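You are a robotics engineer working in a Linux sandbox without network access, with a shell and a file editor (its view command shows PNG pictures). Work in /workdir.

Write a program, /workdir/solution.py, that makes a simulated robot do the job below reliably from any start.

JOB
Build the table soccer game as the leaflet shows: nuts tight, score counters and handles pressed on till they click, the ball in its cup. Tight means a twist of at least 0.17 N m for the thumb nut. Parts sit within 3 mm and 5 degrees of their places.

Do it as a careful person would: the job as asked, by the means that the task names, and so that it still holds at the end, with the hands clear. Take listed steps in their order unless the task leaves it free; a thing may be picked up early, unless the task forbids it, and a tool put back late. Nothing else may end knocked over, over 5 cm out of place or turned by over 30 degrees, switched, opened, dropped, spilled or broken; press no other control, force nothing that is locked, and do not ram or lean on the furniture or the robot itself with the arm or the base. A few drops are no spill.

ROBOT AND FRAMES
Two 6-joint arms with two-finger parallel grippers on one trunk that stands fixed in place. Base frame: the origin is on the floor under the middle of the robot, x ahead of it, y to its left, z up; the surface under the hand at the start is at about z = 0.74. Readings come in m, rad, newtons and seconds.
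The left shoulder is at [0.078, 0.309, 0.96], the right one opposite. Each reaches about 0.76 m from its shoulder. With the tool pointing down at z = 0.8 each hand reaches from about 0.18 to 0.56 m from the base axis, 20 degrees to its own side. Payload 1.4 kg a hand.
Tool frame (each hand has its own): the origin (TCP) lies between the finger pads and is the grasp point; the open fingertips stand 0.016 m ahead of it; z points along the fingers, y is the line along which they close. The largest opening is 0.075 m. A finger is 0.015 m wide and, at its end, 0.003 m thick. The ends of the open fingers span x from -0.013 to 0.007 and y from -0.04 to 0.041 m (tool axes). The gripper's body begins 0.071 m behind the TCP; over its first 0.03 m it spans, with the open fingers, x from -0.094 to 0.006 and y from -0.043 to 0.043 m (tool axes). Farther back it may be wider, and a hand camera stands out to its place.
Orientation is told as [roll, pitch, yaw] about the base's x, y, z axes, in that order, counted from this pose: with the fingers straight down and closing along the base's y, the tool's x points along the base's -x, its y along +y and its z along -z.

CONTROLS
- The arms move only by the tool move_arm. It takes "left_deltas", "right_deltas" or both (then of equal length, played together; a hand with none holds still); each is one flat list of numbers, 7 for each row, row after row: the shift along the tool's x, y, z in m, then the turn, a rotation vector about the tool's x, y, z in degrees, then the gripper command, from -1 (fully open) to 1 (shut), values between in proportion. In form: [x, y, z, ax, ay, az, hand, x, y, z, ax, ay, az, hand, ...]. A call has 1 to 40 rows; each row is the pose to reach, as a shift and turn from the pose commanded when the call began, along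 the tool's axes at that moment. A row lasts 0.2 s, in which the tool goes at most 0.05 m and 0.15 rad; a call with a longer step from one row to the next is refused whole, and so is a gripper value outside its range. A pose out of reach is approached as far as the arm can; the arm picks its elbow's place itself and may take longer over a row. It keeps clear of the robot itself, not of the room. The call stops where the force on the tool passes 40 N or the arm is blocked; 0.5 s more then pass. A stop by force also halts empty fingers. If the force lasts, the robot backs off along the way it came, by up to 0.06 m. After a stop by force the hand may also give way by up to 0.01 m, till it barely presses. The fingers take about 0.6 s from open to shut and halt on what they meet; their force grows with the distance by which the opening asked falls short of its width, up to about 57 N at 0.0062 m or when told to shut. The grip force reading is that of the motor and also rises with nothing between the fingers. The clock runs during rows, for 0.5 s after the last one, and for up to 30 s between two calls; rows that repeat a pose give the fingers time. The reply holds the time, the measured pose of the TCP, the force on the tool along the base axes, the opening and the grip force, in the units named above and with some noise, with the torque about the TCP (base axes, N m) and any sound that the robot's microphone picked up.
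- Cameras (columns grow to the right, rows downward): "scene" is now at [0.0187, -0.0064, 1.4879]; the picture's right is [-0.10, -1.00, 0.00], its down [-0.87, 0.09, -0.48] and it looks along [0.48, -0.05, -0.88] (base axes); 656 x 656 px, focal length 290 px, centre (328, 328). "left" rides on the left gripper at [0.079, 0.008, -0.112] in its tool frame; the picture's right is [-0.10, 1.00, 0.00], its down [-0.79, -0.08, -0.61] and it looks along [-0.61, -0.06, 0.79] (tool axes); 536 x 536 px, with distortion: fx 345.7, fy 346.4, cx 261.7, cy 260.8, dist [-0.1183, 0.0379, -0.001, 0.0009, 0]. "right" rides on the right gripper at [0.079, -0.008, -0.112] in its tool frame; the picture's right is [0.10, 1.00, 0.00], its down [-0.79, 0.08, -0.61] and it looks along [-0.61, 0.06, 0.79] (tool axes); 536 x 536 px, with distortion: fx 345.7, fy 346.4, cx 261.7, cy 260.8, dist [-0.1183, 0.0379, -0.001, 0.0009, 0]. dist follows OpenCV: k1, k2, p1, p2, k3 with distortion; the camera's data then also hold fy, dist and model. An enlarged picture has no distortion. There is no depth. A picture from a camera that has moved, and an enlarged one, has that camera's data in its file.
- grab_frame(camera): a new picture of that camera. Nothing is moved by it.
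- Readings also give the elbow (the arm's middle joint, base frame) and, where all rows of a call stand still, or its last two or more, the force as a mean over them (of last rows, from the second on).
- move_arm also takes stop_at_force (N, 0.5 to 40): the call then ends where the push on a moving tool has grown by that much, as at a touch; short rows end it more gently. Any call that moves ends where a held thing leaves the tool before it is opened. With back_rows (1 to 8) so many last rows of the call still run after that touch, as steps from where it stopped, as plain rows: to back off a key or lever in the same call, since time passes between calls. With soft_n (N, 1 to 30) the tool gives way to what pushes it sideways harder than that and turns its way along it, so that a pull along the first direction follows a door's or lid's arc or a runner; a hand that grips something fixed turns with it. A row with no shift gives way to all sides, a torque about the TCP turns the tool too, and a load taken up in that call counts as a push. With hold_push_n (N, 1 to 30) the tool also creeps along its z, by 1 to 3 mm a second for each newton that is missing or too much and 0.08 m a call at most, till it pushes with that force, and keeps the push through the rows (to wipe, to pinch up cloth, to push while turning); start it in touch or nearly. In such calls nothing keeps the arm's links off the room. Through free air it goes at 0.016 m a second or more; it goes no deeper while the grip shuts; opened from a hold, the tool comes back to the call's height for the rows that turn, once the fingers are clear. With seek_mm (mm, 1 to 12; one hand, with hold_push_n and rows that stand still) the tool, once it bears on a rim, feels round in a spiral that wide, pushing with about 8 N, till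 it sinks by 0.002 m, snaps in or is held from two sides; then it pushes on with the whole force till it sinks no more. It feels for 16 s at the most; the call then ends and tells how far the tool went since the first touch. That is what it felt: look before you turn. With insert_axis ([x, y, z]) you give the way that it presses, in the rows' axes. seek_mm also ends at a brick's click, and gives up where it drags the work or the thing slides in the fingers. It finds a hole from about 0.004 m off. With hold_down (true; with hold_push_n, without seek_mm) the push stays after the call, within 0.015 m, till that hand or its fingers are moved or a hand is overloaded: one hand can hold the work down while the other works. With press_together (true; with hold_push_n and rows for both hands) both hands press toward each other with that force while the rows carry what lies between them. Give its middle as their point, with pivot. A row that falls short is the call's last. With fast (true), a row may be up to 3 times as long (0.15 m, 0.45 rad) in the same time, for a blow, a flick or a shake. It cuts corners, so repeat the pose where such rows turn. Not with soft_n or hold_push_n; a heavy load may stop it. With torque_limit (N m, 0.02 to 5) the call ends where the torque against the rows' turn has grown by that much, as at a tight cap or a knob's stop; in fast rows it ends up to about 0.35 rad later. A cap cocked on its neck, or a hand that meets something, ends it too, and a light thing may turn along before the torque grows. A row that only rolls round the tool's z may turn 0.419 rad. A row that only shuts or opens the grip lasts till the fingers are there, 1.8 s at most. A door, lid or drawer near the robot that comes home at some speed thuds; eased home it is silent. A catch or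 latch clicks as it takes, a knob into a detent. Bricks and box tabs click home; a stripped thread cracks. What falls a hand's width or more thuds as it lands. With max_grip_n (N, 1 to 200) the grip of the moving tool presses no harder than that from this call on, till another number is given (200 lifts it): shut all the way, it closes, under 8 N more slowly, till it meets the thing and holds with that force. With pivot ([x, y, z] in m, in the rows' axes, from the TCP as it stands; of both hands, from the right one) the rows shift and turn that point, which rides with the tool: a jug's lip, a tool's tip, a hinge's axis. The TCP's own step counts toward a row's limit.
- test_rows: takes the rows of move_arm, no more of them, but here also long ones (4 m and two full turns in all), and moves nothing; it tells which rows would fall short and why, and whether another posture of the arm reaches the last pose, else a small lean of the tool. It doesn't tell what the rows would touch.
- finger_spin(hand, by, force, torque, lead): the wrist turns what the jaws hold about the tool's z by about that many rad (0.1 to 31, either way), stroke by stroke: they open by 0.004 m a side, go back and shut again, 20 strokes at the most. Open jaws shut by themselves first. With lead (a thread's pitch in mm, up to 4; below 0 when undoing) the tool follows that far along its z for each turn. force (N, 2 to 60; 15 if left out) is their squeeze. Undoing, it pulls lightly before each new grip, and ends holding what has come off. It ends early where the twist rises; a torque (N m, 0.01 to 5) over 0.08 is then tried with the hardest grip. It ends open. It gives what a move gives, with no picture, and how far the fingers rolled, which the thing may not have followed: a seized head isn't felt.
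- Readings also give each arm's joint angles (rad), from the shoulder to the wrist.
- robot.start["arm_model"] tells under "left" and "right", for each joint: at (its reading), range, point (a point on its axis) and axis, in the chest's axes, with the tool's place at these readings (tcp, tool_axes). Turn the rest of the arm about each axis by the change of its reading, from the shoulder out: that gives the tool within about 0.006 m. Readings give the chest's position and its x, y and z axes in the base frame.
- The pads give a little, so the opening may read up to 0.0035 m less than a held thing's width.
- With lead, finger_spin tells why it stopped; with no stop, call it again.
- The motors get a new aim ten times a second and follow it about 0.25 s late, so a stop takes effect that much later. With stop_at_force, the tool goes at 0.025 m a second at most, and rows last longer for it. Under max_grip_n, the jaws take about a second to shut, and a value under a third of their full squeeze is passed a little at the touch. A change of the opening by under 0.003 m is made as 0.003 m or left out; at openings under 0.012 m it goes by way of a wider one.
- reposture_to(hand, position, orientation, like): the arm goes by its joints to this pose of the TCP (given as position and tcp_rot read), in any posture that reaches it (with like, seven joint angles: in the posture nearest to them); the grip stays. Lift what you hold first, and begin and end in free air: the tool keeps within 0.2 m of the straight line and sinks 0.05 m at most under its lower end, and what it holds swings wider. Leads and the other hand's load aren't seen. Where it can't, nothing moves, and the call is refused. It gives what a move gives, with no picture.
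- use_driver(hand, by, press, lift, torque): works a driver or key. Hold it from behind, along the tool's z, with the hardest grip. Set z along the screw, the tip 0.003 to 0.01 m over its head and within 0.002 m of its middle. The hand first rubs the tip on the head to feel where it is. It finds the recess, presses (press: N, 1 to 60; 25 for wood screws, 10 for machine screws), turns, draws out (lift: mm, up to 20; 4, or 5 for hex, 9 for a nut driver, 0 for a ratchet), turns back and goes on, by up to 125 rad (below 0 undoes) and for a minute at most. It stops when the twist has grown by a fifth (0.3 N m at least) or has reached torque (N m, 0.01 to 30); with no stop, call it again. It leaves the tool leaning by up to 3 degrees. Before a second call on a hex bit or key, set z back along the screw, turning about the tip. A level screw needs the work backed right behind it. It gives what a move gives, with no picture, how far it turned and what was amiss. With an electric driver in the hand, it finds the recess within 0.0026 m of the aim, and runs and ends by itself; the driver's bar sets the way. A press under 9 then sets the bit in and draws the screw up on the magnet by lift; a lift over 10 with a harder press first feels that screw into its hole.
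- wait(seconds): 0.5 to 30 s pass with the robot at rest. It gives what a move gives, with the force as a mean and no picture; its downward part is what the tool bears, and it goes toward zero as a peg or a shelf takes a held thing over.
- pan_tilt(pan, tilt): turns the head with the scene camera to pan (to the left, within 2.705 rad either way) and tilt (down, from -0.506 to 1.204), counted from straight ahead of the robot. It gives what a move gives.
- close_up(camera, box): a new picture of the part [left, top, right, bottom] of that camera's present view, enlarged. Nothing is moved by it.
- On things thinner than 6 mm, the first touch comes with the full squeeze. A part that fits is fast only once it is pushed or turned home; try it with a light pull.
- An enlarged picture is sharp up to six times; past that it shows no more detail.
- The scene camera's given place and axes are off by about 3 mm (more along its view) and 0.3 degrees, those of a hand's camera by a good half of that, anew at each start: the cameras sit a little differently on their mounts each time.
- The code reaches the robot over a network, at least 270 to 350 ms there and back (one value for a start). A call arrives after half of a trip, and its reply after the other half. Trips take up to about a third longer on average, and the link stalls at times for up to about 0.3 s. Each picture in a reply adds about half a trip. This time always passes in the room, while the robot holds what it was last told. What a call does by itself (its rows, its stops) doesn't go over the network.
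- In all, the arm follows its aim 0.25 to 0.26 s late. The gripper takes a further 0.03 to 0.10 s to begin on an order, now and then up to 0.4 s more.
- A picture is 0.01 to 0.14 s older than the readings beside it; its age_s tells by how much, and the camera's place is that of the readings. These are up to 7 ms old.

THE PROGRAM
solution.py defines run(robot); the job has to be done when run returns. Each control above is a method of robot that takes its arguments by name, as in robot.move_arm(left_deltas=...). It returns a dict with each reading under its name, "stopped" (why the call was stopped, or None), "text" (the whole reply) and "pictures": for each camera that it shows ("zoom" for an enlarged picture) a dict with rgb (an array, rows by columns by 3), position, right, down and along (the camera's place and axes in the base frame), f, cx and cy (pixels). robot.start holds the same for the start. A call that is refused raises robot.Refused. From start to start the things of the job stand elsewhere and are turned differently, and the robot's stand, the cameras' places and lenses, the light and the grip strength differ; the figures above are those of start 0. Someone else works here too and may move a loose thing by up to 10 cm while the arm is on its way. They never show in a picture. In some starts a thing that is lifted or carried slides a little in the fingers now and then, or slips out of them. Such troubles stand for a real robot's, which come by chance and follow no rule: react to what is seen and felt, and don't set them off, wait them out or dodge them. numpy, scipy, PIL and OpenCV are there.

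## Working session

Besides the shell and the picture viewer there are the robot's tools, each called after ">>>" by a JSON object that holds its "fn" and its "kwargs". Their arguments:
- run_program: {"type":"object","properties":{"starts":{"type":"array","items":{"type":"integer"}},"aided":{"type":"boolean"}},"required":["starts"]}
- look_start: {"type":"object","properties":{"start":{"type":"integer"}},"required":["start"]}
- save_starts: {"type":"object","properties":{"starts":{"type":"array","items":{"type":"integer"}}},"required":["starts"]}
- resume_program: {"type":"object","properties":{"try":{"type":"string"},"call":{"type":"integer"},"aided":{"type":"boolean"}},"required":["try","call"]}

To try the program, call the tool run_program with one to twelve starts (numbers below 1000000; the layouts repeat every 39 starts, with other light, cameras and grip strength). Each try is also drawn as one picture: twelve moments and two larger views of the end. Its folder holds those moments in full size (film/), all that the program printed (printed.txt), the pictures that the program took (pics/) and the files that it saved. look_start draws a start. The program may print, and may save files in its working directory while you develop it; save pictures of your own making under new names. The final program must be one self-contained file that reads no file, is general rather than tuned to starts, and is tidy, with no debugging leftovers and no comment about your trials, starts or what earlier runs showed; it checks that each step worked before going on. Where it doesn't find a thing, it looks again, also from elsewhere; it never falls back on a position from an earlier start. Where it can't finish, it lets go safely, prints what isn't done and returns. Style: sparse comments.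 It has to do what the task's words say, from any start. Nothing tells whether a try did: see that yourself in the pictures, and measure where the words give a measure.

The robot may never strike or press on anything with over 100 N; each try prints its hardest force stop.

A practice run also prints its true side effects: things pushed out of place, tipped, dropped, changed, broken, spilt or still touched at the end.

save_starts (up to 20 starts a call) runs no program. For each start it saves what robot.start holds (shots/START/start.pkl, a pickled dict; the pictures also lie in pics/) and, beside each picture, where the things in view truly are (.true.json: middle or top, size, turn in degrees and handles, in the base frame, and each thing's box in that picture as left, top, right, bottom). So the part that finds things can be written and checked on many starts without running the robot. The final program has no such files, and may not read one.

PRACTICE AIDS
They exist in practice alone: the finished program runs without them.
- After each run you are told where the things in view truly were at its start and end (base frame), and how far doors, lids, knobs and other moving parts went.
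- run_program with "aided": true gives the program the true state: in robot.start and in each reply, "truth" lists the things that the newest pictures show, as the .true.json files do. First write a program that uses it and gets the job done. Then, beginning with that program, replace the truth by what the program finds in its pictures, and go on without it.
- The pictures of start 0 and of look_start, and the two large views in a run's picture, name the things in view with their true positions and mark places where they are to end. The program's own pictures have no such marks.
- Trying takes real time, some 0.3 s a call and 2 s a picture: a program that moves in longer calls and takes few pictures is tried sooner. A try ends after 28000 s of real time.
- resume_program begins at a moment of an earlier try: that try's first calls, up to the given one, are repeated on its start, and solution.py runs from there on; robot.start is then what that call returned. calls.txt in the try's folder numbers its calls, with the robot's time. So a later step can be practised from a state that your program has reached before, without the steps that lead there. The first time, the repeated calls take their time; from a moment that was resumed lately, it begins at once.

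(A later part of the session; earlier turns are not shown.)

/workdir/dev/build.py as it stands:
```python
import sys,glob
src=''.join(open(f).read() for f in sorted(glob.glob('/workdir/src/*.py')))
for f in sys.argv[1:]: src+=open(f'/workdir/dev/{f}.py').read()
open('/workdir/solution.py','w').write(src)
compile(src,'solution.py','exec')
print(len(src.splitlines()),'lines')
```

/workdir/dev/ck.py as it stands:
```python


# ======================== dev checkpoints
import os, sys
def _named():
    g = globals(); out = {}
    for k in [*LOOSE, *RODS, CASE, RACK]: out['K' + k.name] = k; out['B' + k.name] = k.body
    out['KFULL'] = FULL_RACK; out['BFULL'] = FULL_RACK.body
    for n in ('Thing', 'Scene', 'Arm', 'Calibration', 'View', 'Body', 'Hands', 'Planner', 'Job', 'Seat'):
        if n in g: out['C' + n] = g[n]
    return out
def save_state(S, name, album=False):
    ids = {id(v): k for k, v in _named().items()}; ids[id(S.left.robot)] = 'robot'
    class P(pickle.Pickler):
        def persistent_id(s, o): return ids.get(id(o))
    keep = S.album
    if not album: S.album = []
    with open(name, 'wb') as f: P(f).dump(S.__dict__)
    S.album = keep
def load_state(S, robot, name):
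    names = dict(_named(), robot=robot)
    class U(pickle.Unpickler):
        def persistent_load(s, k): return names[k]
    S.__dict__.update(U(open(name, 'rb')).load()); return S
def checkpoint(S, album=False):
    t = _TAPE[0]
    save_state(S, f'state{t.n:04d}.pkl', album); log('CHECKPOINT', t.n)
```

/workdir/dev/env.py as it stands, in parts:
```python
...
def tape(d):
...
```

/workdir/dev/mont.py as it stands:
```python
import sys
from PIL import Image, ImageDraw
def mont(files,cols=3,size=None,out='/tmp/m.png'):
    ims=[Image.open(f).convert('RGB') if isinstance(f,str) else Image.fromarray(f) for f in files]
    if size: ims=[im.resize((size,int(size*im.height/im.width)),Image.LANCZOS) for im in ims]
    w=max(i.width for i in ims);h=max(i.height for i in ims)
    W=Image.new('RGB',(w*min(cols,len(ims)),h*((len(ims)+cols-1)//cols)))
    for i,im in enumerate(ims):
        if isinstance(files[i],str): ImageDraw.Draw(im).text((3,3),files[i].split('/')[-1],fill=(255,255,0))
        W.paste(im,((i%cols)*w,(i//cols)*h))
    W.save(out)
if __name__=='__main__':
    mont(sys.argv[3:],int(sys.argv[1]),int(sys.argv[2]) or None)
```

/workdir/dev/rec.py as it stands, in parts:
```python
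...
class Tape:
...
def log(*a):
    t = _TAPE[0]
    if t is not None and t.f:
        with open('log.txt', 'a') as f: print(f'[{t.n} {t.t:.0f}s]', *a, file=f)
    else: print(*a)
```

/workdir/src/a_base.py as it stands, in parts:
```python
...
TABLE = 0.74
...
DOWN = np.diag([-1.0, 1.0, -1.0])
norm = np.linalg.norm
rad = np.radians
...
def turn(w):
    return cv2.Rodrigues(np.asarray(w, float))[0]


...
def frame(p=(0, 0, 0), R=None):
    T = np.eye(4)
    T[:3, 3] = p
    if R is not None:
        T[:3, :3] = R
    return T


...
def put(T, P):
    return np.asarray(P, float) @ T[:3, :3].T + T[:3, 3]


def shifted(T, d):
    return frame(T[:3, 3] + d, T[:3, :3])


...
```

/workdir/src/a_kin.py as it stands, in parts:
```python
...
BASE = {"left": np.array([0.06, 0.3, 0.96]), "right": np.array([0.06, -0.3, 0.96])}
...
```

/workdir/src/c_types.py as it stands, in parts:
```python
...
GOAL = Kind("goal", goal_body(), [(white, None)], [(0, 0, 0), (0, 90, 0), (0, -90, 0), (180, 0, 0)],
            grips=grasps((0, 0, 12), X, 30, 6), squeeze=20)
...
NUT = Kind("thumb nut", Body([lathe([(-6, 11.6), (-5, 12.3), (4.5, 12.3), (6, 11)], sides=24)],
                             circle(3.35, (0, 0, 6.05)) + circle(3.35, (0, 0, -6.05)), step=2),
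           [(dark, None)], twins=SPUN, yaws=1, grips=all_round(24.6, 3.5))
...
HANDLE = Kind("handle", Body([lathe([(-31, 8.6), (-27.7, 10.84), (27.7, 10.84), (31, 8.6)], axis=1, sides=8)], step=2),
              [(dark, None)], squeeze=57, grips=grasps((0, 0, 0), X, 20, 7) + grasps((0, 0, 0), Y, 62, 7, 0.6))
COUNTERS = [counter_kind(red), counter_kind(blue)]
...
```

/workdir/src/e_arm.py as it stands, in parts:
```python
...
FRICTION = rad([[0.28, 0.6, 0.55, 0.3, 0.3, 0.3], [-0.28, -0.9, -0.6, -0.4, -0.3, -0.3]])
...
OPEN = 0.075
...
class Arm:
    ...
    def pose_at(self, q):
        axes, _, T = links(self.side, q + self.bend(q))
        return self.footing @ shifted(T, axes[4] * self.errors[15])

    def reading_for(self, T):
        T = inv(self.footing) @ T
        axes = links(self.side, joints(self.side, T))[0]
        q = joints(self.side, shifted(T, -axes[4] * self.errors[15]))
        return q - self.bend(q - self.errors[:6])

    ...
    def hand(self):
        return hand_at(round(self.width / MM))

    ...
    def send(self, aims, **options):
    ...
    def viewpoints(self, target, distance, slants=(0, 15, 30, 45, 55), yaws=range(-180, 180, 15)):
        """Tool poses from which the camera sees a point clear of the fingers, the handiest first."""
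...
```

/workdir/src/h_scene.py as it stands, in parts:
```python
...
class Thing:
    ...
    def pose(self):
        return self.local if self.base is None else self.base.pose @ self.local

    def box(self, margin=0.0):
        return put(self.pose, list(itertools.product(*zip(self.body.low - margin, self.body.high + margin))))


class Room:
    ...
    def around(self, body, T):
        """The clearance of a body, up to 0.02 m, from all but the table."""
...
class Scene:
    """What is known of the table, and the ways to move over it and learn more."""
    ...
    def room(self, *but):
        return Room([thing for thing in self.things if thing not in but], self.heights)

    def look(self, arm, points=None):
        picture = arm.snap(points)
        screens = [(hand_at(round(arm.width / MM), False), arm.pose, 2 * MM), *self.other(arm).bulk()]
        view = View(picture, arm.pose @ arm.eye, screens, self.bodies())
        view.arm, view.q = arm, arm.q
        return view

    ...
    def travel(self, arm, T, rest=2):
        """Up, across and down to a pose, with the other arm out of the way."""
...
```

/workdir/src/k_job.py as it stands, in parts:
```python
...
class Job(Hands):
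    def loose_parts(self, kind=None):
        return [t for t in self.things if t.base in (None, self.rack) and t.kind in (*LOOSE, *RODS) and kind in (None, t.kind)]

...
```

```bash
cd /workdir && grep -v found runs/017_start8/log.txt; echo; grep -v "found\|haul" runs/017_start1/log.txt
```

```text
[66 152s] CHECKPOINT 66
[66 152s] stand 2.2158222367140787 [ 365. -170.] 24.000000000000004 144
[66 152s] route goal 1 hops 2.7 right 2 checks [ 415. -360.] tilts 0.0 0.0
[69 170s]   fit goal [-0.32 -1.62 -4.04 -0.09 -0.08  0.42] 0.63 97
[71 174s]   at grasp [ 1.91  2.65  1.35 -0.58  0.51 -0.04]
[72 176s]   again [ 0.83  0.25  1.   -0.15  0.08  0.17]
[73 178s]   width 29.4 30.0 [-2.47 -3.85 -1.44  0.69 -0.49  0.03]
[75 186s]   fit goal [-0.2  -0.11 -2.01  0.87  0.78  0.16] 0.41 60
[75 186s]   fit goal [ 0.23  4.2  -2.38  0.49 -0.4   0.11] 0.52 77
[76 188s]   laid [-1.25 -0.1  -0.2   0.08  0.15  0.  ]
[78 191s] CHECKPOINT 78
[78 191s] route case 1 hops 2.0 right 2 checks [ 365. -170.] tilts 0.0 0.0
[80 195s]   fit case [-0.81  1.71 -0.94  0.12 -0.09  0.24] 0.96 637
[82 199s]   at grasp [-0.71 -0.22 -0.45  0.17  0.05 -0.04]
[83 201s]   width 11.700000000000001 12.0 [-1.3  -0.55 -0.25  0.18 -0.12 -0.04]
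[85 203s]   haul [-3.3   0.83  0.8   0.13 -0.13  1.38] [ 0.02  0.1   1.63  3.13 -0.23  1.9 ]
[86 205s]   haul [-5.94  0.9   1.02  0.07 -1.41  2.  ] [ 0.08  0.1   1.63  4.55 -0.07  3.84]
[87 206s]   haul [-6.69 -0.49  1.33  0.03 -1.67  1.02] [0.24 0.17 1.49 6.32 0.01 4.72]
[88 208s]   haul [-1.98 -2.59  1.3   0.03 -0.13 -0.4 ] [ 0.52 -0.26  1.98  6.39  0.04  4.03]
[89 209s]   haul [ 2.98 -2.03  1.16 -0.12  0.57 -0.23] [ 0.82 -0.33  1.69  6.18 -0.06  3.5 ]
[90 210s]   haul [ 4.13 -0.99  0.85  0.06  0.67  0.06] [ 0.95 -0.24  1.15  5.96  0.03  3.43]
[91 212s]   haul [ 2.46 -0.35  0.97 -0.01  0.94  0.35] [ 1.03 -0.73  1.6   5.06  0.1   3.68]
[92 213s]   haul [ 2.67  0.99  1.17  0.03  0.78 -0.11] [ 0.88 -1.02  1.67  4.52  0.21  3.72]
[93 214s]   haul [ 2.73  0.69  0.93 -0.25  0.36 -0.69] [ 0.84 -0.93  1.17  4.53  0.01  3.07]
[94 216s]   haul [1.91 0.85 1.24 0.1  0.44 0.06] [ 0.7  -1.07  1.01  4.42  0.17  3.27]
[95 217s]   haul [1.22 0.96 1.33 0.01 0.46 0.06] [ 0.56 -1.38  1.1   4.19  0.26  3.46]
[96 219s]   haul [ 2.05  0.52  1.3  -0.1   0.11 -0.52] [ 0.52 -1.25  0.48  4.55  0.19  2.99]
[97 220s]   haul [ 1.77 -0.44  0.54 -0.09  0.53 -0.57] [ 0.56 -1.46  0.6   4.11  0.22  2.37]
[98 221s]   haul [ 2.84 -0.67  0.44  0.04  0.76 -0.23] [ 0.64 -1.67  0.66  3.53  0.45  2.06]
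[99 223s]   haul [ 4.9   0.08  0.24  0.11  0.74 -0.63] [ 0.61 -1.43 -0.    3.26  0.74  1.46]
[100 224s]   haul [ 4.73  0.22  0.23  0.11  0.64 -0.51] [ 0.58 -1.12 -0.75  3.12  1.    0.98]
[105 232s]   fit case [-0.85 -0.27  0.61 -0.26  0.28 -0.01] 0.92 903
[105 232s] case off [-5.41 -1.39  0.    0.    0.    0.33]
[105 232s] CHECKPOINT 105

[65 143s] CHECKPOINT 65
[65 143s] stand 4.809338073876587 [ 365. -230.] 44.0 143
[65 143s] route goal 1 hops 2.7 right 2 checks [ 565. -315.] tilts 0.0 0.0
[68 159s]   fit goal [ 1.6  -0.7  -2.89 -0.09  0.07 -0.39] 0.6 92
[70 163s]   at grasp [ 2.48 -1.85  0.79  0.29  0.76 -0.19]
[71 165s]   again [-0.3  -0.55  0.22 -0.04 -0.01 -0.08]
[72 167s]   width 29.5 30.0 [-0.58 -0.11 -0.26 -0.15 -0.08  0.03]
[74 173s]   fit goal [ 0.28 -0.22 -4.58  0.98 -0.1   0.04] 0.45 66
[74 173s]   fit goal [ 0.29 -0.25 -4.63  1.   -0.1   0.05] 0.45 67
[75 176s]   laid [-2.93 -0.3  -1.49  0.06  0.39 -0.17]
[77 178s] route ball 1 hops 2.4 right 2 checks [ 475. -360.] tilts 0.0 0.0
[79 187s]   fit ball [ 0.24  0.79 -3.47 -0.01 -0.   -0.  ] 0.79 30
[81 192s]   at grasp [ 0.35  0.57 -1.66 -0.06  0.22  0.05]
[82 194s]   width 20.9 22.0 [ 0.7   0.69 -0.36 -0.05  0.22  0.17]
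[84 199s]   fit ball [-0.34  0.22  0.17 -0.01  0.02 -0.  ] 0.5 9
[84 199s]   fit ball [-0.34  0.19  0.21 -0.15  0.06  0.  ] 0.5 9
[85 202s]   laid [ 1.21  0.2   0.42 -0.32 -0.35 -0.15]
[87 204s] route goal 1 hops 3.0 right 2 checks [ 505. -480.] tilts 0.0 0.0
[89 208s]   fit goal [-0.04  0.29 -3.25  0.24  0.17 -0.09] 0.53 80
[91 213s]   at grasp [ 0.04 -1.43 -1.6   0.34 -0.06 -0.12]
[92 215s]   width 29.5 30.0 [-0.02 -0.62 -0.81  0.34 -0.06 -0.01]
[94 221s]   fit goal [ 0.5   1.14 -0.06  0.11 -0.38  0.49] 0.48 71
[94 221s]   fit goal [ 0.5   1.14 -0.05  0.11 -0.38  0.49] 0.48 71
[95 223s]   laid [ 1.46  2.44 -3.96  0.12 -0.13  0.28]
[97 226s] CHECKPOINT 97
[97 226s] route case 1 hops 2.0 right 2 checks [ 365. -230.] tilts 0.0 0.0
[99 230s]   fit case [-1.07  1.56 -0.93 -0.05 -0.15  0.19] 0.86 551
[101 235s]   at grasp [ 1.26  0.77  1.01 -0.09  0.19  0.08]
[102 236s]   width 11.9 12.0 [ 1.68 -0.11  1.16  0.12  0.32  0.08]
[135 284s]   fit case [-0.2   1.18  1.27 -0.24  0.34  0.49] 0.91 799
[135 284s] case off [-1.57  1.37  0.    0.    0.    1.12]
[135 284s] CHECKPOINT 135
```

View /workdir/runs/017_start1/film.png

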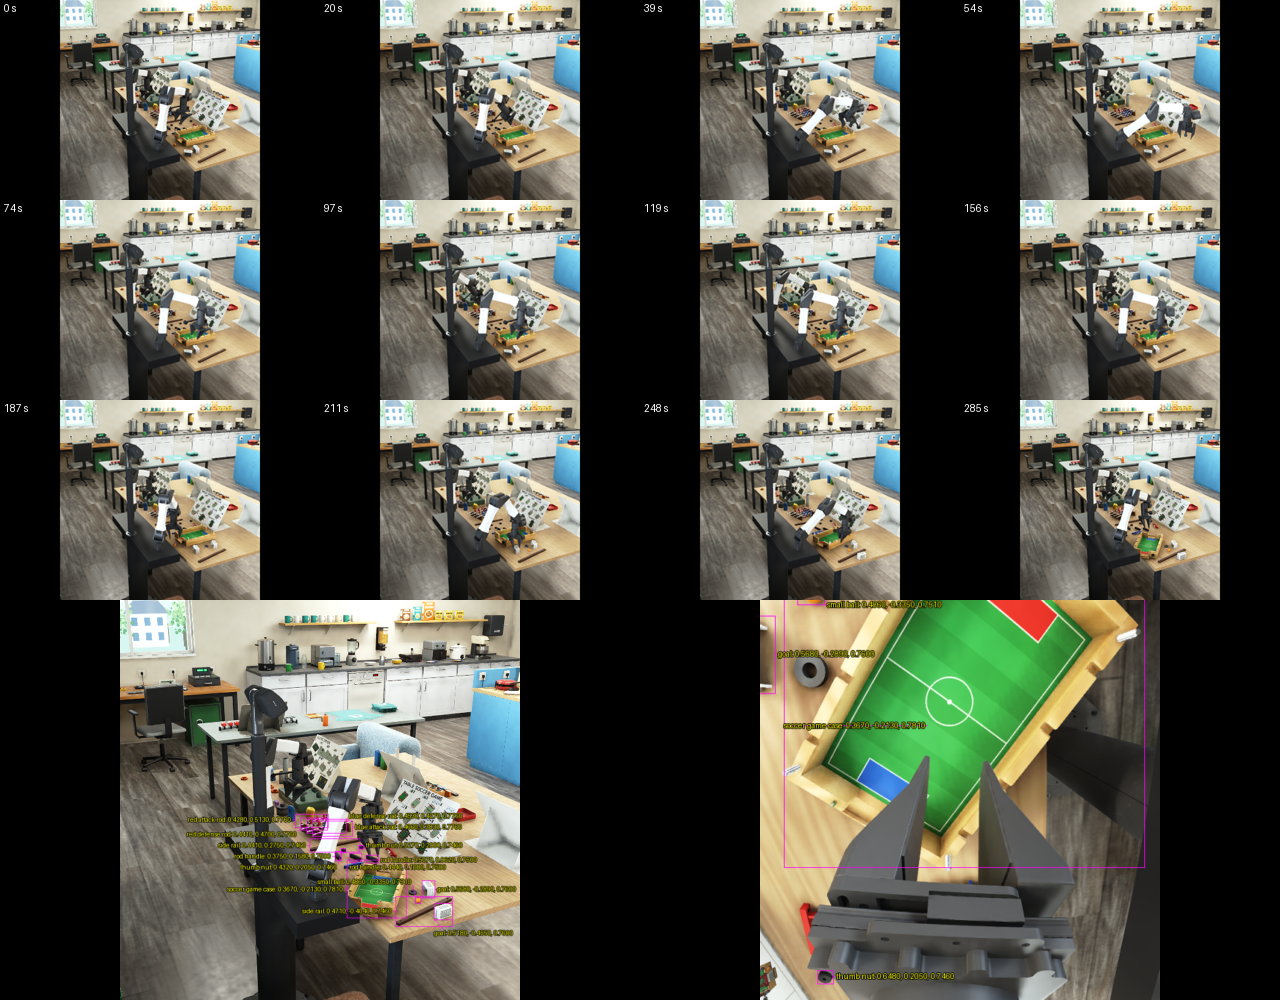

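```bash
cd /workdir && cat > dev/tq.py <<'EOF'
# tq.py RUN from to : print calls
from env import *
T=tape('/workdir/runs/'+sys.argv[1]); a,b=int(sys.argv[2]),int(sys.argv[3])
for i in range(a,min(b+1,len(T))):
    n,k,r=T[i]
    if n=='close_up' or isinstance(r,str): print(i,n); continue
    for s in ('left','right'):
        if s+'_deltas' in k or k.get('hand')==s:
            d=np.reshape(k.get(s+'_deltas',np.zeros(7)),(-1,7))
            print(i,n[:6],s[0],len(d),'t %.1f'%r['time'],'d',d[-1,:3]*1000,d[-1,3:6],'q',np.degrees(np.array(r[s+'_joint angles'])[[0,1,3,4,5,6]]),'p',np.array(r[s+'_position'])*1000,'F',r[s+'_contact_force'],'w',r[s+'_grip_width'],{x:y for x,y in k.items() if 'deltas' not in x and x not in('like','position','orientation')} or '')
EOF
cd dev && OMP_NUM_THREADS=1 python3 tq.py 017_start8 68 78; python3 - <<'EOF'
import sys; sys.path.insert(0,'/workdir/dev')
from env import *
T=tape('/workdir/runs/017_start8'); print(T[73][2]['text']); print(T[73][2].keys())
EOF
```

```text
68 move_a r 19 t 169.8 d [ 33.86 255.31 124.75] [  2.11  -1.64 -82.26] q [ 43.09   8.19 128.29  44.58  92.02 -35.58] p [ 248.9 -166.5  846. ] F [0.5, -0.6, 0.2] w 0.0749 
69 close_up
70 move_a r 7 t 172.5 d [-0.93 -1.84 54.79] [ 0.39  0.16 -0.47] q [ 42.97  16.79 133.38  30.88  92.02 -36.33] p [ 250.2 -166.4  791.6] F [0.3, 0.0, 1.5] w 0.046 
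71 move_a r 5 t 174.3 d [-1.56  1.47  7.77] [ 0.04 -0.01 -0.46] q [ 43.09  18.39 133.9   28.99  92.02 -36.33] p [ 249.1 -166.6  782.9] F [0.0, -0.1, 1.0] w 0.046 
72 move_a r 3 t 175.6 d [-8.48 -8.79 -7.89] [ 1.52 -2.03  0.58] q [ 42.91  18.28 133.79  28.48  92.07 -36.33] p [ 251.6 -165.8  783.2] F [0.7, -0.1, -2.1] w 0.046 
73 move_a r 1 t 177.8 d [0. 0. 0.] [0. 0. 0.] q [ 42.91  17.88 133.5   28.42  92.42 -36.38] p [ 256.1 -163.   785.6] F [-0.7, -0.5, 0.1] w 0.0294 {'max_grip_n': 20}
74 move_a r 34 t 185.5 d [ 165.7  -180.93   -0.72] [  0.44   6.04 127.73] q [-11.92  35.58  98.49  46.52  93.22  36.1 ] p [ 409.2 -356.7  806. ] F [-0.2, 0.6, 0.6] w 0.0294 
75 close_up
76 move_a r 5 t 187.8 d [-3.34  1.54 18.41] [ 0.35 -0.54  0.07] q [-12.09  38.39  98.78  43.37  93.51  36.1 ] p [ 411.5 -359.3  786.5] F [-0.9, 0.2, 0.9] w 0.0294 
77 move_a r 1 t 189.0 d [0. 0. 0.] [0. 0. 0.] q [-12.09  38.39  99.01  43.32  93.62  36.1 ] p [ 411.  -359.3  786.1] F [1.1, 0.6, 0.5] w 0.0465 
78 move_a r 4 t 190.6 d [ -5.59   0.31 -47.29] [-0.86 -1.16  0.09] q [-12.09  34.49  96.77  49.5   93.62  36.1 ] p [ 409.8 -359.1  820.1] F [-0.8, 0.4, -1.3] w 0.0465 
time: 177.8
left_position: [0.2752, 0.4174, 0.968]
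left_tcp_rot: [-0.012, 0.031, 0.023]
left_contact_force: [-2.8, 0.1, -0.1]
left_mean force: [-1.63, -0.53, -0.66]
left_ft_torque: [0.0, -0.04, -0.04]
left_grip_width: 0.0749
left_grasp_force: 0.0
left_joint angles: [-0.428, 0.08, 0.0, 1.796, 1.299, 1.571, -0.405]
left_elbow: [0.0971, 0.3168, 1.2228]
right_position: [0.2561, -0.163, 0.7856]
right_tcp_rot: [-0.037, 0.021, 1.384]
right_contact_force: [-0.7, -0.5, 0.1]
right_mean force: [-0.36, -0.19, -0.62]
right_ft_torque: [0.02, 0.0, -0.01]
right_grip_width: 0.0294
right_grasp_force: 16.5
right_joint angles: [0.749, 0.312, 0.0, 2.33, 0.496, 1.613, -0.635]
right_elbow: [0.134, -0.2309, 1.2108]
right joints allow a turn about the tool's z of: [2.967, -0.873]
chest position: [0.0, 0.0002, 0.9599]
chest axes: [[1.0, 0.0, 0.0], [0.0, 1.0, 0.0], [0.0, 0.0, 1.0]]
dict_keys(['stopped', 'text', 'time', 'left_position', 'left_tcp_rot', 'left_contact_force', 'left_mean force', 'left_ft_torque', 'left_grip_width', 'left_grasp_force', 'left_joint angles', 'left_elbow', 'right_position', 'right_tcp_rot', 'right_contact_force', 'right_mean force', 'right_ft_torque', 'right_grip_width', 'right_grasp_force', 'right_joint angles', 'right_elbow', "right joints allow a turn about the tool's z of", 'chest position', 'chest axes', 'pictures'])
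```

```bash
cd /workdir && cat dev/e3.py dev/e4.py dev/x4.py; ls runs | tr '\n' ' '
```

```text
def ik(h,p,R):
    W=p-R@[0.0443,0,0.1664]; base=np.array([0.06,0.3 if h=='left' else -0.3,0.96]); d=W-base
    a=np.arctan2(d[1],d[0]); M=Rot.from_euler('z',-a).as_matrix()@R@DOWN
    pt,b,c=Rot.from_matrix(M).as_euler('YXZ')
    r=np.hypot(d[0],d[1])-0.02+0.0738*np.sin(pt); z=d[2]+0.0738*np.cos(pt); D=np.hypot(r,z)
    k=(D*D-.264**2-.2522**2)/(2*.264*.2522)
    if abs(k)>0.96: return None
    e=np.arccos(k); q2=np.arctan2(r,z)-np.arctan2(.2522*np.sin(e),.264+.2522*np.cos(e)); q3=e+.24; q4=np.pi+pt-q2-q3
    if abs(q4)>1.48 or abs(b)>1.4 or abs(c)>1.95 or q3>2.9: return None
    return a,q2,q3,q4,b,c
def run(robot):
    b=Bot(robot); rng=np.random.default_rng(3)
    C=np.array([t for t in robot.start['truth'] if 'case' in t['name']][0]['centre']); C[2]=0.76
    for h in ('right','left'):
        s=1 if h=='left' else -1
        o='left' if h=='right' else 'right'
        b.go(o,(0.27,-s*0.47,1.0),rpyd(0,0,0))
        n=0; prev=0
        while n<16:
            yaw=np.clip(prev+rng.uniform(-70,70),-120,120); R=rpyd(rng.uniform(-20,20),rng.uniform(-25,15),0); R=Rot.from_euler('z',yaw,degrees=True).as_matrix()@R
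            look=R@np.array([-0.45,0,0.89]); d=rng.uniform(0.2,0.42)
            cam=C+[rng.uniform(-.08,.05),rng.uniform(-.04,.04),0]-look*d; p=cam-R@[0.079,0,-0.112]
            if p[2]<0.88 or cam[2]<0.92 or p[0]>0.56 or ik(h,p,R) is None: continue
            prev=yaw
            b.go(h,p,R); n+=1
            keep(b,b.call('close_up',camera=h,box=[68,0,468,400]),f'{h}{n:02d}a')
            if n%4==0:
                for k,(dp,dr) in enumerate((([0,.015,0],[0,0,4]),([0,-.015,0],[0,0,-4]),([.015,0,.015],[4,0,0]),([-.015,0,-.015],[-4,0,0]))):
                    p0,R0=b.pose(h)
                    b.call('move_arm',**{h+'_deltas':[*dp,*dr,-1,*dp,*dr,-1,0,0,0,0,0,0,-1]})
                    keep(b,b.call('close_up',camera=h,box=[68,0,468,400]),f'{h}{n:02d}'+'bcde'[k])
    b.save()
import pickle
np.set_printoptions(precision=2,suppress=True,linewidth=170)
def toolT(e,h): return frame(e[h+'_position'],Rotation.from_euler('xyz',e[h+'_tcp_rot']).as_matrix()@DOWN)
def run(robot):
    h='right'; rng=np.random.default_rng(0); log=[]
    S=dict(C=toolT(robot.start,h),e=robot.start,g=-1)
    def send(P,tag,**k):
        rows=[]
        for T in P:
            d=gap(S['C'],T); rows+=[*d[:3],*np.degrees(d[3:]),S['g']]
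        qp=joints(h,S['C'] if len(P)<3 else P[-3])
        e=robot.move_arm(**{h+'_deltas':[float(x) for x in rows]},**k); S['C']=P[-1]; S['e']=e
        T=toolT(e,h); q=joints(h,T); qc=joints(h,S['C'])
        ax,at,_=links(h,q); J=np.c_[np.cross(ax,T[:3,3]-at),ax].T; tau=J.T@np.r_[e[h+'_contact_force'],e[h+'_ft_torque']]
        print(tag,'dir',''.join('+' if x>2e-3 else '-' if x<-2e-3 else '0' for x in qc-qp),'lag',np.degrees(qc-q),'tau',tau,'p',(T[:3,3]-S['C'][:3,3])*1000,'F',e[h+'_contact_force'],e['stopped'] or '')
        log.append((tag,P,k,{a:b for a,b in e.items() if a!='pictures'}))
        return e
    def line(T,step=0.04):
        d=gap(S['C'],T); n=int(max(1,np.ceil(max(norm(d[:3])/step,norm(d[3:])/0.13))))
        return [nudge(S['C'],d*i/n) for i in range(1,n+1)]
    for i in range(14):
        while True:
            T=frame([rng.uniform(.3,.5),rng.uniform(-.4,-.1),rng.uniform(.88,.97)],turn(Z*rng.uniform(-1,1))@turn(rng.normal(size=3)*.12)@DOWN)
            if all(slack(h,p)>0.12 for p in line(T)): break
        send(line(T)+[T,T][:i%3],'big')
    T=frame([.42,-.25,.9],DOWN); send(line(T),'go')
    for i in range(2): send([T],'still')
    q0=joints(h,T)
    for i in range(8):
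        q=q0+rng.normal(size=6)*0.003; A=links(h,q)[2]
        B=links(h,joints(h,shifted(A,Z*0.02))+rad([1.2,0,0,0,2,2]))[2]
        send([B,B,A,A],'dither')
    for i in range(6): send([shifted(S['C'],Y*0.001)],'y+1')
    for i in range(6): send([shifted(S['C'],-X*0.001)],'x-1')
    S['g']=1
    T=frame([.36,-.35,.9],DOWN); send(line(T),'go')
    T=frame([.36,-.35,.78],DOWN); send(line(T),'go')
    for i in range(11): 
        e=send([shifted(S['C'],-Z*0.006)]*3,'down')
        if e['stopped']: break
    send(line(T),'up')
    e=send(line(frame([.36,-.35,.72],DOWN),0.01),'touch',stop_at_force=5); print(e['text'][:200], e[h+'_position'])
    e=send([S['C']],'still'); print(e[h+'_position'])
    e=send([shifted(S['C'],Z*0.03)],'up'); print(e[h+'_position'])
    e=send([S['C']]*10,'hold',hold_push_n=10); print(e['text'][:100], e[h+'_position'],e['time'])
    e=send([S['C']],'still'); print(e[h+'_position'],e['time'])
    e=send([shifted(S['C'],Z*0.04)],'up'); print(e[h+'_position'])
    pickle.dump(log,open('log.pkl','wb'))
def run(robot):
    robot = Tape(robot)
    S = Scene(robot); L, R = S.arms
    rng = np.random.default_rng(0); rec = []
    S.travel(R, frame((.4, -.2, .87), turn(Z * .5) @ DOWN))
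    a0 = R.aim.copy(); scale = rad([.04, .1, .08, .05, .05, .05])
    for k in [*range(0, 18), *range(18, -18, -1)]:
        R.send([a0 + scale * k]); rec.append((R.aim - a0, R.q - a0))
    pickle.dump(rec, open('rec.pkl', 'wb'))
    f = rad([.28, .75, .58, .35, .3, .35])
    for k in range(6):
        T = frame((rng.uniform(.25, .48), rng.uniform(-.3, -.1), .87), turn(Z * rng.uniform(-1, 1.5)) @ DOWN)
        S.travel(R, T); goal = R.reading_for(T); mid = goal.copy()
        for hold in (1, 1, 2, 2):
            n = 20 // hold
            R.send([mid + f * a * (-1) ** i for i, a in enumerate(np.linspace(1.3, .3, n)) for _ in range(hold)] + [mid])
            log(k, hold, np.degrees(mid - R.q), gap(T, R.pose)[:3] * 1000)
            mid = goal + mid - R.q
002_start1 003_start0 004_start0 005_start0 006_start1 006_start2 006_start3 006_start4 007_start0 009_start5 009_start9 010_start9 011_start9 012_start5 013_start0 013_start10 013_start13 013_start15 013_start16 013_start26 013_start3 013_start6 014_start5 015_start5 016_start0 016_start1 016_start5 016_start8 017_start1 017_start8 
```

```bash
cd /workdir && cat > dev/x5.py <<'EOF'
def run(robot):
    robot = Tape(robot)
    S = Scene(robot); L, R = S.arms
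    rng = np.random.default_rng(0)
    for T in (frame((.48, -.15, .86), turn(Z * 1.2) @ DOWN), frame((.25, -.22, .86), turn(Z * .3) @ DOWN)):
        S.travel(R, T); q0 = R.reading_for(T)
        way = np.sign(R.reading_for(shifted(T, -Z * .01)) - q0); way[[0, 4, 5]] = 1
        f = np.where(way > 0, *FRICTION)
        for n, up in ((3, .6), (6, .6), (12, .6), (6, 1.2)):
            res = []
            for k in range(6):
                goal = q0 + rng.normal(size=6) * rad(.2)
                back = goal - way * rad(up) * [.7, 1, 1, 1, 1, 1] + np.where(way < 0, *FRICTION)
                a = goal - way * rad(up) * [.7, 1, 1, 1, 1, 1] + f
                t = 1 - (1 - np.arange(1, n + 1) / n) ** 1.5
                R.send([(R.aim + back) / 2, back, back, (back + a) / 2, a] + [a + (goal + f - a) * s for s in t] + [goal + f] * 2)
                l1 = np.degrees(R.q - goal); p1 = R.pose
                R.send([R.aim] * 5); l2 = np.degrees(R.q - goal); p2 = R.pose
                res.append(np.r_[l1, l2, (p1[:3, 3] - R.pose_at(goal)[:3, 3]) * 1000, (p2[:3, 3] - R.pose_at(goal)[:3, 3]) * 1000])
            res = np.array(res)
            log(n, up, way, '\n mean', res.mean(0), '\n std ', res.std(0))
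EOF
python3 dev/build.py rec x5
```

```text
1642 lines
```

>>> {"fn": "run_program", "kwargs": {"starts": [8,1]}}

```text
start 8: the program ran to its end; ended at 269 s after 103 calls; force stops 0; side effects: none; picture: runs/018_start8/film.png
truly, at the start (base frame, m): soccer game case middle [0.468, -0.149, 0.781], turned -88.0 degrees; red defense rod middle [0.456, 0.432, 0.776], turned -137.0 degrees; blue attack rod middle [0.484, 0.347, 0.776], turned -137.0 degrees; red attack rod middle [0.442, 0.475, 0.776], turned -137.0 degrees; blue defense rod middle [0.47, 0.39, 0.776], turned -137.0 degrees; goal middle [0.253, -0.159, 0.76], turned 83.0 degrees; side rail middle [0.435, 0.175, 0.746], turned -106.0 degrees; goal middle [0.528, -0.34, 0.76], turned 35.0 degrees; side rail middle [0.45, -0.435, 0.746], turned 83.0 degrees; small ball middle [0.34, -0.353, 0.751], turned -102.0 degrees; rod handle middle [0.285, 0.057, 0.75], turned -159.0 degrees; thumb nut middle [0.559, 0.001, 0.746], turned -71.0 degrees; rod handle middle [0.34, 0.075, 0.75], turned 0.0 degrees; thumb nut middle [0.344, -0.001, 0.746], turned -173.0 degrees; rod handle middle [0.404, 0.043, 0.75], turned -163.0 degrees; thumb nut middle [0.243, 0.141, 0.746], turned 106.0 degrees
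truly, at the end (base frame, m): soccer game case middle [0.468, -0.149, 0.781], turned -88.0 degrees; red defense rod middle [0.456, 0.432, 0.776], turned -137.0 degrees; blue attack rod middle [0.484, 0.347, 0.776], turned -137.0 degrees; red attack rod middle [0.442, 0.475, 0.776], turned -137.0 degrees; blue defense rod middle [0.47, 0.39, 0.776], turned -137.0 degrees; goal middle [0.253, -0.159, 0.76], turned 83.0 degrees; side rail middle [0.435, 0.175, 0.746], turned -106.0 degrees; goal middle [0.528, -0.34, 0.76], turned 35.0 degrees; side rail middle [0.45, -0.435, 0.746], turned 83.0 degrees; small ball middle [0.34, -0.353, 0.751], turned -102.0 degrees; rod handle middle [0.285, 0.057, 0.75], turned -159.0 degrees; thumb nut middle [0.559, 0.001, 0.746], turned -71.0 degrees; rod handle middle [0.34, 0.075, 0.75], turned 0.0 degrees; rod handle middle [0.404, 0.043, 0.75], turned -163.0 degrees; thumb nut middle [0.243, 0.141, 0.746], turned 106.0 degrees; rod handle middle [0.457, 0.062, 0.75], turned -4.0 degrees

start 1: the program ran to its end; ended at 268 s after 100 calls; force stops 0; side effects: none; picture: runs/018_start1/film.png
truly, at the start (base frame, m): soccer game case middle [0.501, -0.101, 0.781], turned -88.0 degrees; red defense rod middle [0.441, 0.47, 0.776], turned -137.0 degrees; blue attack rod middle [0.466, 0.383, 0.776], turned -138.0 degrees; red attack rod middle [0.428, 0.513, 0.776], turned -138.0 degrees; blue defense rod middle [0.453, 0.427, 0.776], turned -137.0 degrees; goal middle [0.304, -0.313, 0.76], turned -34.0 degrees; side rail middle [0.441, 0.275, 0.746], turned -90.0 degrees; goal middle [0.393, -0.292, 0.76], turned -99.0 degrees; side rail middle [0.471, -0.404, 0.746], turned 102.0 degrees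; small ball middle [0.279, -0.142, 0.751], turned 128.0 degrees; rod handle middle [0.297, 0.061, 0.75], turned 164.0 degrees; thumb nut middle [0.288, 0.146, 0.746], turned 56.0 degrees; rod handle middle [0.375, 0.158, 0.75], turned -6.0 degrees; thumb nut middle [0.527, 0.2, 0.746], turned 167.0 degrees; rod handle middle [0.444, 0.108, 0.75], turned -162.0 degrees; thumb nut middle [0.648, 0.205, 0.746], turned -88.0 degrees
truly, at the end (base frame, m): soccer game case middle [0.501, -0.101, 0.781], turned -88.0 degrees; red defense rod middle [0.441, 0.47, 0.776], turned -137.0 degrees; blue attack rod middle [0.466, 0.383, 0.776], turned -138.0 degrees; red attack rod middle [0.428, 0.513, 0.776], turned -138.0 degrees; blue defense rod middle [0.453, 0.427, 0.776], turned -137.0 degrees; goal middle [0.304, -0.313, 0.76], turned -34.0 degrees; side rail middle [0.441, 0.275, 0.746], turned -90.0 degrees; goal middle [0.393, -0.292, 0.76], turned -99.0 degrees; side rail middle [0.471, -0.404, 0.746], turned 102.0 degrees; small ball middle [0.279, -0.142, 0.751], turned 128.0 degrees; rod handle middle [0.297, 0.061, 0.75], turned 164.0 degrees; rod handle middle [0.375, 0.158, 0.75], turned -6.0 degrees; thumb nut middle [0.527, 0.2, 0.746], turned 167.0 degrees; rod handle middle [0.444, 0.108, 0.75], turned -162.0 degrees; thumb nut middle [0.648, 0.205, 0.746], turned -88.0 degrees; rod handle middle [0.507, 0.062, 0.75], turned 20.0 degrees
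```

```bash
cd /workdir && cat runs/018_start8/log.txt runs/018_start1/log.txt
```

```text
[18 38s] 3 0.6 [ 1.  1.  1. -1.  1.  1.] 
 mean [ 0.03 -0.1   0.29 -0.27 -0.02 -0.07  0.05 -0.09  0.3  -0.27 -0.04 -0.08 -0.15  0.17 -0.48 -0.23  0.23 -0.6 ] 
 std  [0.07 0.15 0.31 0.14 0.08 0.09 0.07 0.18 0.33 0.15 0.06 0.07 0.88 0.34 1.1  0.86 0.38 1.06]
[30 69s] 6 0.6 [ 1.  1.  1. -1.  1.  1.] 
 mean [ 0.05 -0.11  0.54 -0.31 -0.07 -0.05  0.07 -0.1   0.56 -0.33 -0.08 -0.07 -0.99 -0.22 -1.38 -1.07 -0.14 -1.51] 
 std  [0.03 0.1  0.19 0.13 0.1  0.1  0.04 0.12 0.22 0.14 0.11 0.11 0.43 0.35 0.56 0.44 0.37 0.55]
[42 107s] 12 0.6 [ 1.  1.  1. -1.  1.  1.] 
 mean [ 0.01 -0.01  0.49 -0.28 -0.11 -0.02  0.02  0.03  0.44 -0.22 -0.09 -0.01 -0.91 -0.61 -1.89 -0.99 -0.57 -1.98] 
 std  [0.05 0.12 0.34 0.25 0.11 0.13 0.04 0.07 0.31 0.24 0.11 0.11 0.55 0.36 1.37 0.5  0.35 1.33]
[54 138s] 6 1.2 [ 1.  1.  1. -1.  1.  1.] 
 mean [ 0.   -0.13  0.45 -0.26 -0.07 -0.17  0.02 -0.14  0.49 -0.29 -0.07 -0.17 -0.74 -0.43 -0.84 -0.81 -0.37 -0.92] 
 std  [0.07 0.12 0.21 0.19 0.08 0.1  0.07 0.13 0.22 0.2  0.08 0.09 0.37 0.51 0.76 0.34 0.51 0.76]
[67 169s] 3 0.6 [ 1.  1.  1. -1.  1.  1.] 
 mean [ 0.06  0.15  0.21 -0.05 -0.11 -0.11  0.07  0.14  0.24 -0.07 -0.11 -0.12 -1.28 -0.53 -1.18 -1.38 -0.55 -1.27] 
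 std  [0.08 0.13 0.03 0.06 0.09 0.05 0.08 0.13 0.02 0.07 0.09 0.05 0.31 0.46 0.46 0.31 0.43 0.47]
[79 200s] 6 0.6 [ 1.  1.  1. -1.  1.  1.] 
 mean [-0.02  0.18  0.27 -0.16 -0.06  0.    0.    0.19  0.28 -0.15 -0.06  0.02 -1.14 -0.73 -1.53 -1.25 -0.72 -1.58] 
 std  [0.08 0.15 0.06 0.1  0.05 0.08 0.09 0.16 0.07 0.12 0.05 0.08 0.4  0.27 0.54 0.35 0.3  0.52]
[91 238s] 12 0.6 [ 1.  1.  1. -1.  1.  1.] 
 mean [ 0.04  0.22  0.25 -0.13 -0.08 -0.07  0.06  0.23  0.28 -0.15 -0.08 -0.04 -1.28 -0.56 -1.59 -1.41 -0.55 -1.73] 
 std  [0.09 0.14 0.2  0.11 0.04 0.12 0.11 0.08 0.19 0.1  0.04 0.11 0.75 0.22 0.5  0.8  0.21 0.47]
[103 269s] 6 1.2 [ 1.  1.  1. -1.  1.  1.] 
 mean [ 0.    0.32  0.12 -0.06 -0.16 -0.12  0.    0.34  0.12 -0.03 -0.16 -0.12 -0.84 -0.76 -1.48 -0.94 -0.77 -1.5 ] 
 std  [0.05 0.06 0.11 0.1  0.09 0.09 0.05 0.07 0.11 0.1  0.09 0.09 0.47 0.19 0.36 0.47 0.17 0.36]
[15 34s] 3 0.6 [ 1.  1.  1. -1.  1.  1.] 
 mean [ 0.   -0.09  0.21 -0.06 -0.18 -0.13  0.02 -0.1   0.25 -0.09 -0.18 -0.14 -0.41 -0.63 -0.07 -0.51 -0.56 -0.19] 
 std  [0.11 0.04 0.22 0.1  0.07 0.1  0.1  0.06 0.21 0.11 0.07 0.1  0.73 1.15 0.91 0.69 1.11 0.91]
[27 65s] 6 0.6 [ 1.  1.  1. -1.  1.  1.] 
 mean [ 0.05 -0.2   0.87 -0.48 -0.23 -0.15  0.06 -0.19  0.87 -0.46 -0.2  -0.12 -1.5  -0.84 -1.98 -1.59 -0.79 -2.05] 
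 std  [0.07 0.16 0.41 0.25 0.15 0.07 0.06 0.19 0.43 0.29 0.14 0.09 0.49 0.85 0.58 0.45 0.77 0.56]
[39 104s] 12 0.6 [ 1.  1.  1. -1.  1.  1.] 
 mean [ 0.1  -0.01  0.59 -0.31 -0.15 -0.06  0.11  0.04  0.52 -0.25 -0.14 -0.04 -1.37 -0.23 -2.26 -1.42 -0.15 -2.33] 
 std  [0.04 0.14 0.35 0.26 0.14 0.06 0.05 0.2  0.34 0.25 0.16 0.05 0.42 0.77 1.79 0.4  0.74 1.77]
[51 135s] 6 1.2 [ 1.  1.  1. -1.  1.  1.] 
 mean [ 0.02 -0.22  0.46 -0.18 -0.12 -0.22  0.03 -0.19  0.43 -0.16 -0.12 -0.21 -0.96 -0.51 -0.17 -1.03 -0.42 -0.25] 
 std  [0.08 0.1  0.1  0.11 0.11 0.08 0.06 0.09 0.16 0.15 0.08 0.07 0.37 0.45 0.82 0.34 0.45 0.8 ]
[64 167s] 3 0.6 [ 1.  1.  1. -1.  1.  1.] 
 mean [ 0.08  0.05  0.28 -0.08 -0.15 -0.1   0.11  0.06  0.3  -0.08 -0.17 -0.11 -1.38 -0.63 -1.1  -1.5  -0.64 -1.18] 
 std  [0.09 0.13 0.15 0.17 0.11 0.16 0.1  0.15 0.17 0.17 0.12 0.15 0.7  0.21 0.33 0.65 0.21 0.31]
[76 198s] 6 0.6 [ 1.  1.  1. -1.  1.  1.] 
 mean [ 0.05  0.15  0.28 -0.19 -0.18 -0.09  0.06  0.15  0.3  -0.19 -0.18 -0.09 -1.04 -0.72 -1.49 -1.17 -0.72 -1.54] 
 std  [0.15 0.12 0.16 0.15 0.08 0.18 0.16 0.11 0.14 0.14 0.08 0.18 0.33 0.68 0.31 0.31 0.68 0.36]
[88 237s] 12 0.6 [ 1.  1.  1. -1.  1.  1.] 
 mean [ 0.01  0.21  0.34 -0.15 -0.11  0.04  0.03  0.2   0.38 -0.17 -0.11  0.04 -1.65 -0.98 -1.86 -1.79 -0.96 -1.92] 
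 std  [0.1  0.1  0.17 0.14 0.12 0.07 0.09 0.1  0.17 0.14 0.12 0.06 0.66 0.57 0.56 0.63 0.56 0.54]
[100 268s] 6 1.2 [ 1.  1.  1. -1.  1.  1.] 
 mean [-0.08  0.18  0.24 -0.14 -0.22 -0.13 -0.08  0.19  0.28 -0.17 -0.19 -0.09 -0.85 -1.22 -1.46 -0.98 -1.24 -1.61] 
 std  [0.09 0.15 0.1  0.15 0.11 0.2  0.09 0.16 0.08 0.16 0.11 0.18 0.55 0.47 0.69 0.49 0.42 0.68]
```

```bash
cd /workdir
cat > dev/x6.py <<'EOF'
def run(robot):
    robot = Tape(robot)
    S = load_state(Job.__new__(Job), robot, '/workdir/runs/017_start8/state0105.pkl')
    rec = []
    for kind, axis in ((GOAL, 0), (HANDLE, 1), (COUNTERS[0], 0), (COUNTERS[1], 1), (NUT, 0)):
        for thing in S.loose_parts(kind)[:3 if kind is not NUT else 1]:
            az = np.degrees(np.arctan2(*thing.pose[1::-1, axis if kind not in COUNTERS else 2]))
            for flip in (0, 180):
                offers = [(arm, T) for arm in sorted(S.arms, key=lambda arm: norm(BASE[arm.side] - thing.pose[:3, 3]))
                          for T in arm.viewpoints(thing.pose[:3, 3], 0.22, (45, 55), az + flip + np.array([0, -15, 15, -30, 30]))
                          if S.room().around(arm.hand, T) > 0.015 and put(T, arm.hand.corners)[:, 2].min() > TABLE + 0.03]
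                log(kind.name, flip, len(offers))
                if offers:
                    arm, T = offers[0]
                    arm.opening = OPEN
                    S.travel(arm, T)
                    v = S.look(arm, thing.box(0.01))
                    rec.append((kind.name, thing.pose, v.image, v.pose, v.f, v.centre))
    pickle.dump(rec, open('rec.pkl', 'wb'))
EOF
python3 dev/build.py rec ck x6
```

```text
1667 lines
```

>>> {"fn": "resume_program", "kwargs": {"try": "017_start8", "call": 105}}

```text
start 8: the program ran to its end; ended at 336 s after 33 calls; force stops 0; side effects: none; picture: runs/019_start8/film.png
truly, at the start (base frame, m): soccer game case middle [0.468, -0.149, 0.781], turned -88.0 degrees; red defense rod middle [0.456, 0.432, 0.776], turned -137.0 degrees; blue attack rod middle [0.484, 0.347, 0.776], turned -137.0 degrees; red attack rod middle [0.442, 0.475, 0.776], turned -137.0 degrees; blue defense rod middle [0.47, 0.39, 0.776], turned -137.0 degrees; goal middle [0.253, -0.159, 0.76], turned 83.0 degrees; side rail middle [0.435, 0.175, 0.746], turned -106.0 degrees; goal middle [0.528, -0.34, 0.76], turned 35.0 degrees; side rail middle [0.45, -0.435, 0.746], turned 83.0 degrees; small ball middle [0.34, -0.353, 0.751], turned -102.0 degrees; rod handle middle [0.285, 0.057, 0.75], turned -159.0 degrees; thumb nut middle [0.559, 0.001, 0.746], turned -71.0 degrees; rod handle middle [0.34, 0.075, 0.75], turned 0.0 degrees; thumb nut middle [0.344, -0.001, 0.746], turned -173.0 degrees; rod handle middle [0.404, 0.043, 0.75], turned -163.0 degrees; thumb nut middle [0.243, 0.141, 0.746], turned 106.0 degrees
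truly, at the end (base frame, m): soccer game case middle [0.359, -0.173, 0.781], turned -66.0 degrees; red defense rod middle [0.456, 0.432, 0.776], turned -137.0 degrees; blue attack rod middle [0.484, 0.347, 0.776], turned -137.0 degrees; red attack rod middle [0.442, 0.475, 0.776], turned -137.0 degrees; blue defense rod middle [0.47, 0.39, 0.776], turned -137.0 degrees; goal middle [0.409, -0.358, 0.76], turned -44.0 degrees; side rail middle [0.435, 0.175, 0.746], turned -106.0 degrees; goal middle [0.528, -0.34, 0.76], turned 35.0 degrees; side rail middle [0.45, -0.435, 0.746], turned 83.0 degrees; small ball middle [0.34, -0.353, 0.751], turned -102.0 degrees; rod handle middle [0.285, 0.057, 0.75], turned -159.0 degrees; thumb nut middle [0.559, 0.001, 0.746], turned -71.0 degrees; rod handle middle [0.34, 0.075, 0.75], turned 0.0 degrees; rod handle middle [0.404, 0.043, 0.75], turned -163.0 degrees; thumb nut middle [0.243, 0.141, 0.746], turned 106.0 degrees; rod handle middle [0.457, 0.062, 0.75], turned -4.0 degrees
```

```bash
cd /workdir && cat runs/019_start8/log.txt | tr '\n' ';'; ls runs/019_start8/pics | tr '\n' ' '; python3 dev/mont.py 4 330 $(ls runs/019_start8/pics/*zoom.png | tail -12)
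```

```text
[0 0s] goal 0 10;[2 236s] goal 180 1;[4 244s] goal 0 10;[6 248s] goal 180 1;[8 256s] handle 0 11;[11 266s] handle 180 10;[13 273s] handle 0 10;[16 283s] handle 180 9;[19 294s] handle 0 12;[21 302s] handle 180 9;[23 308s] red score counter 0 5;[26 318s] red score counter 180 6;[29 327s] blue score counter 0 4;[31 332s] blue score counter 180 0;[31 332s] thumb nut 0 14;[33 336s] thumb nut 180 0;133_zoom.json 133_zoom.png 135_zoom.json 135_zoom.png 137_zoom.json 137_zoom.png 140_zoom.json 140_zoom.png 142_zoom.json 142_zoom.png 146_zoom.json 146_zoom.png 148_zoom.json 148_zoom.png 152_zoom.json 152_zoom.png 156_zoom.json 156_zoom.png 158_zoom.json 158_zoom.png 160_zoom.json 160_zoom.png 164_zoom.json 164_zoom.png 167_zoom.json 167_zoom.png 170_zoom.json 170_zoom.png 172_zoom.json 172_zoom.png 
```

```bash
cd /workdir && python3 dev/mont.py 5 300 $(ls runs/019_start8/pics/*zoom.png)
```

```text
(no output)
```

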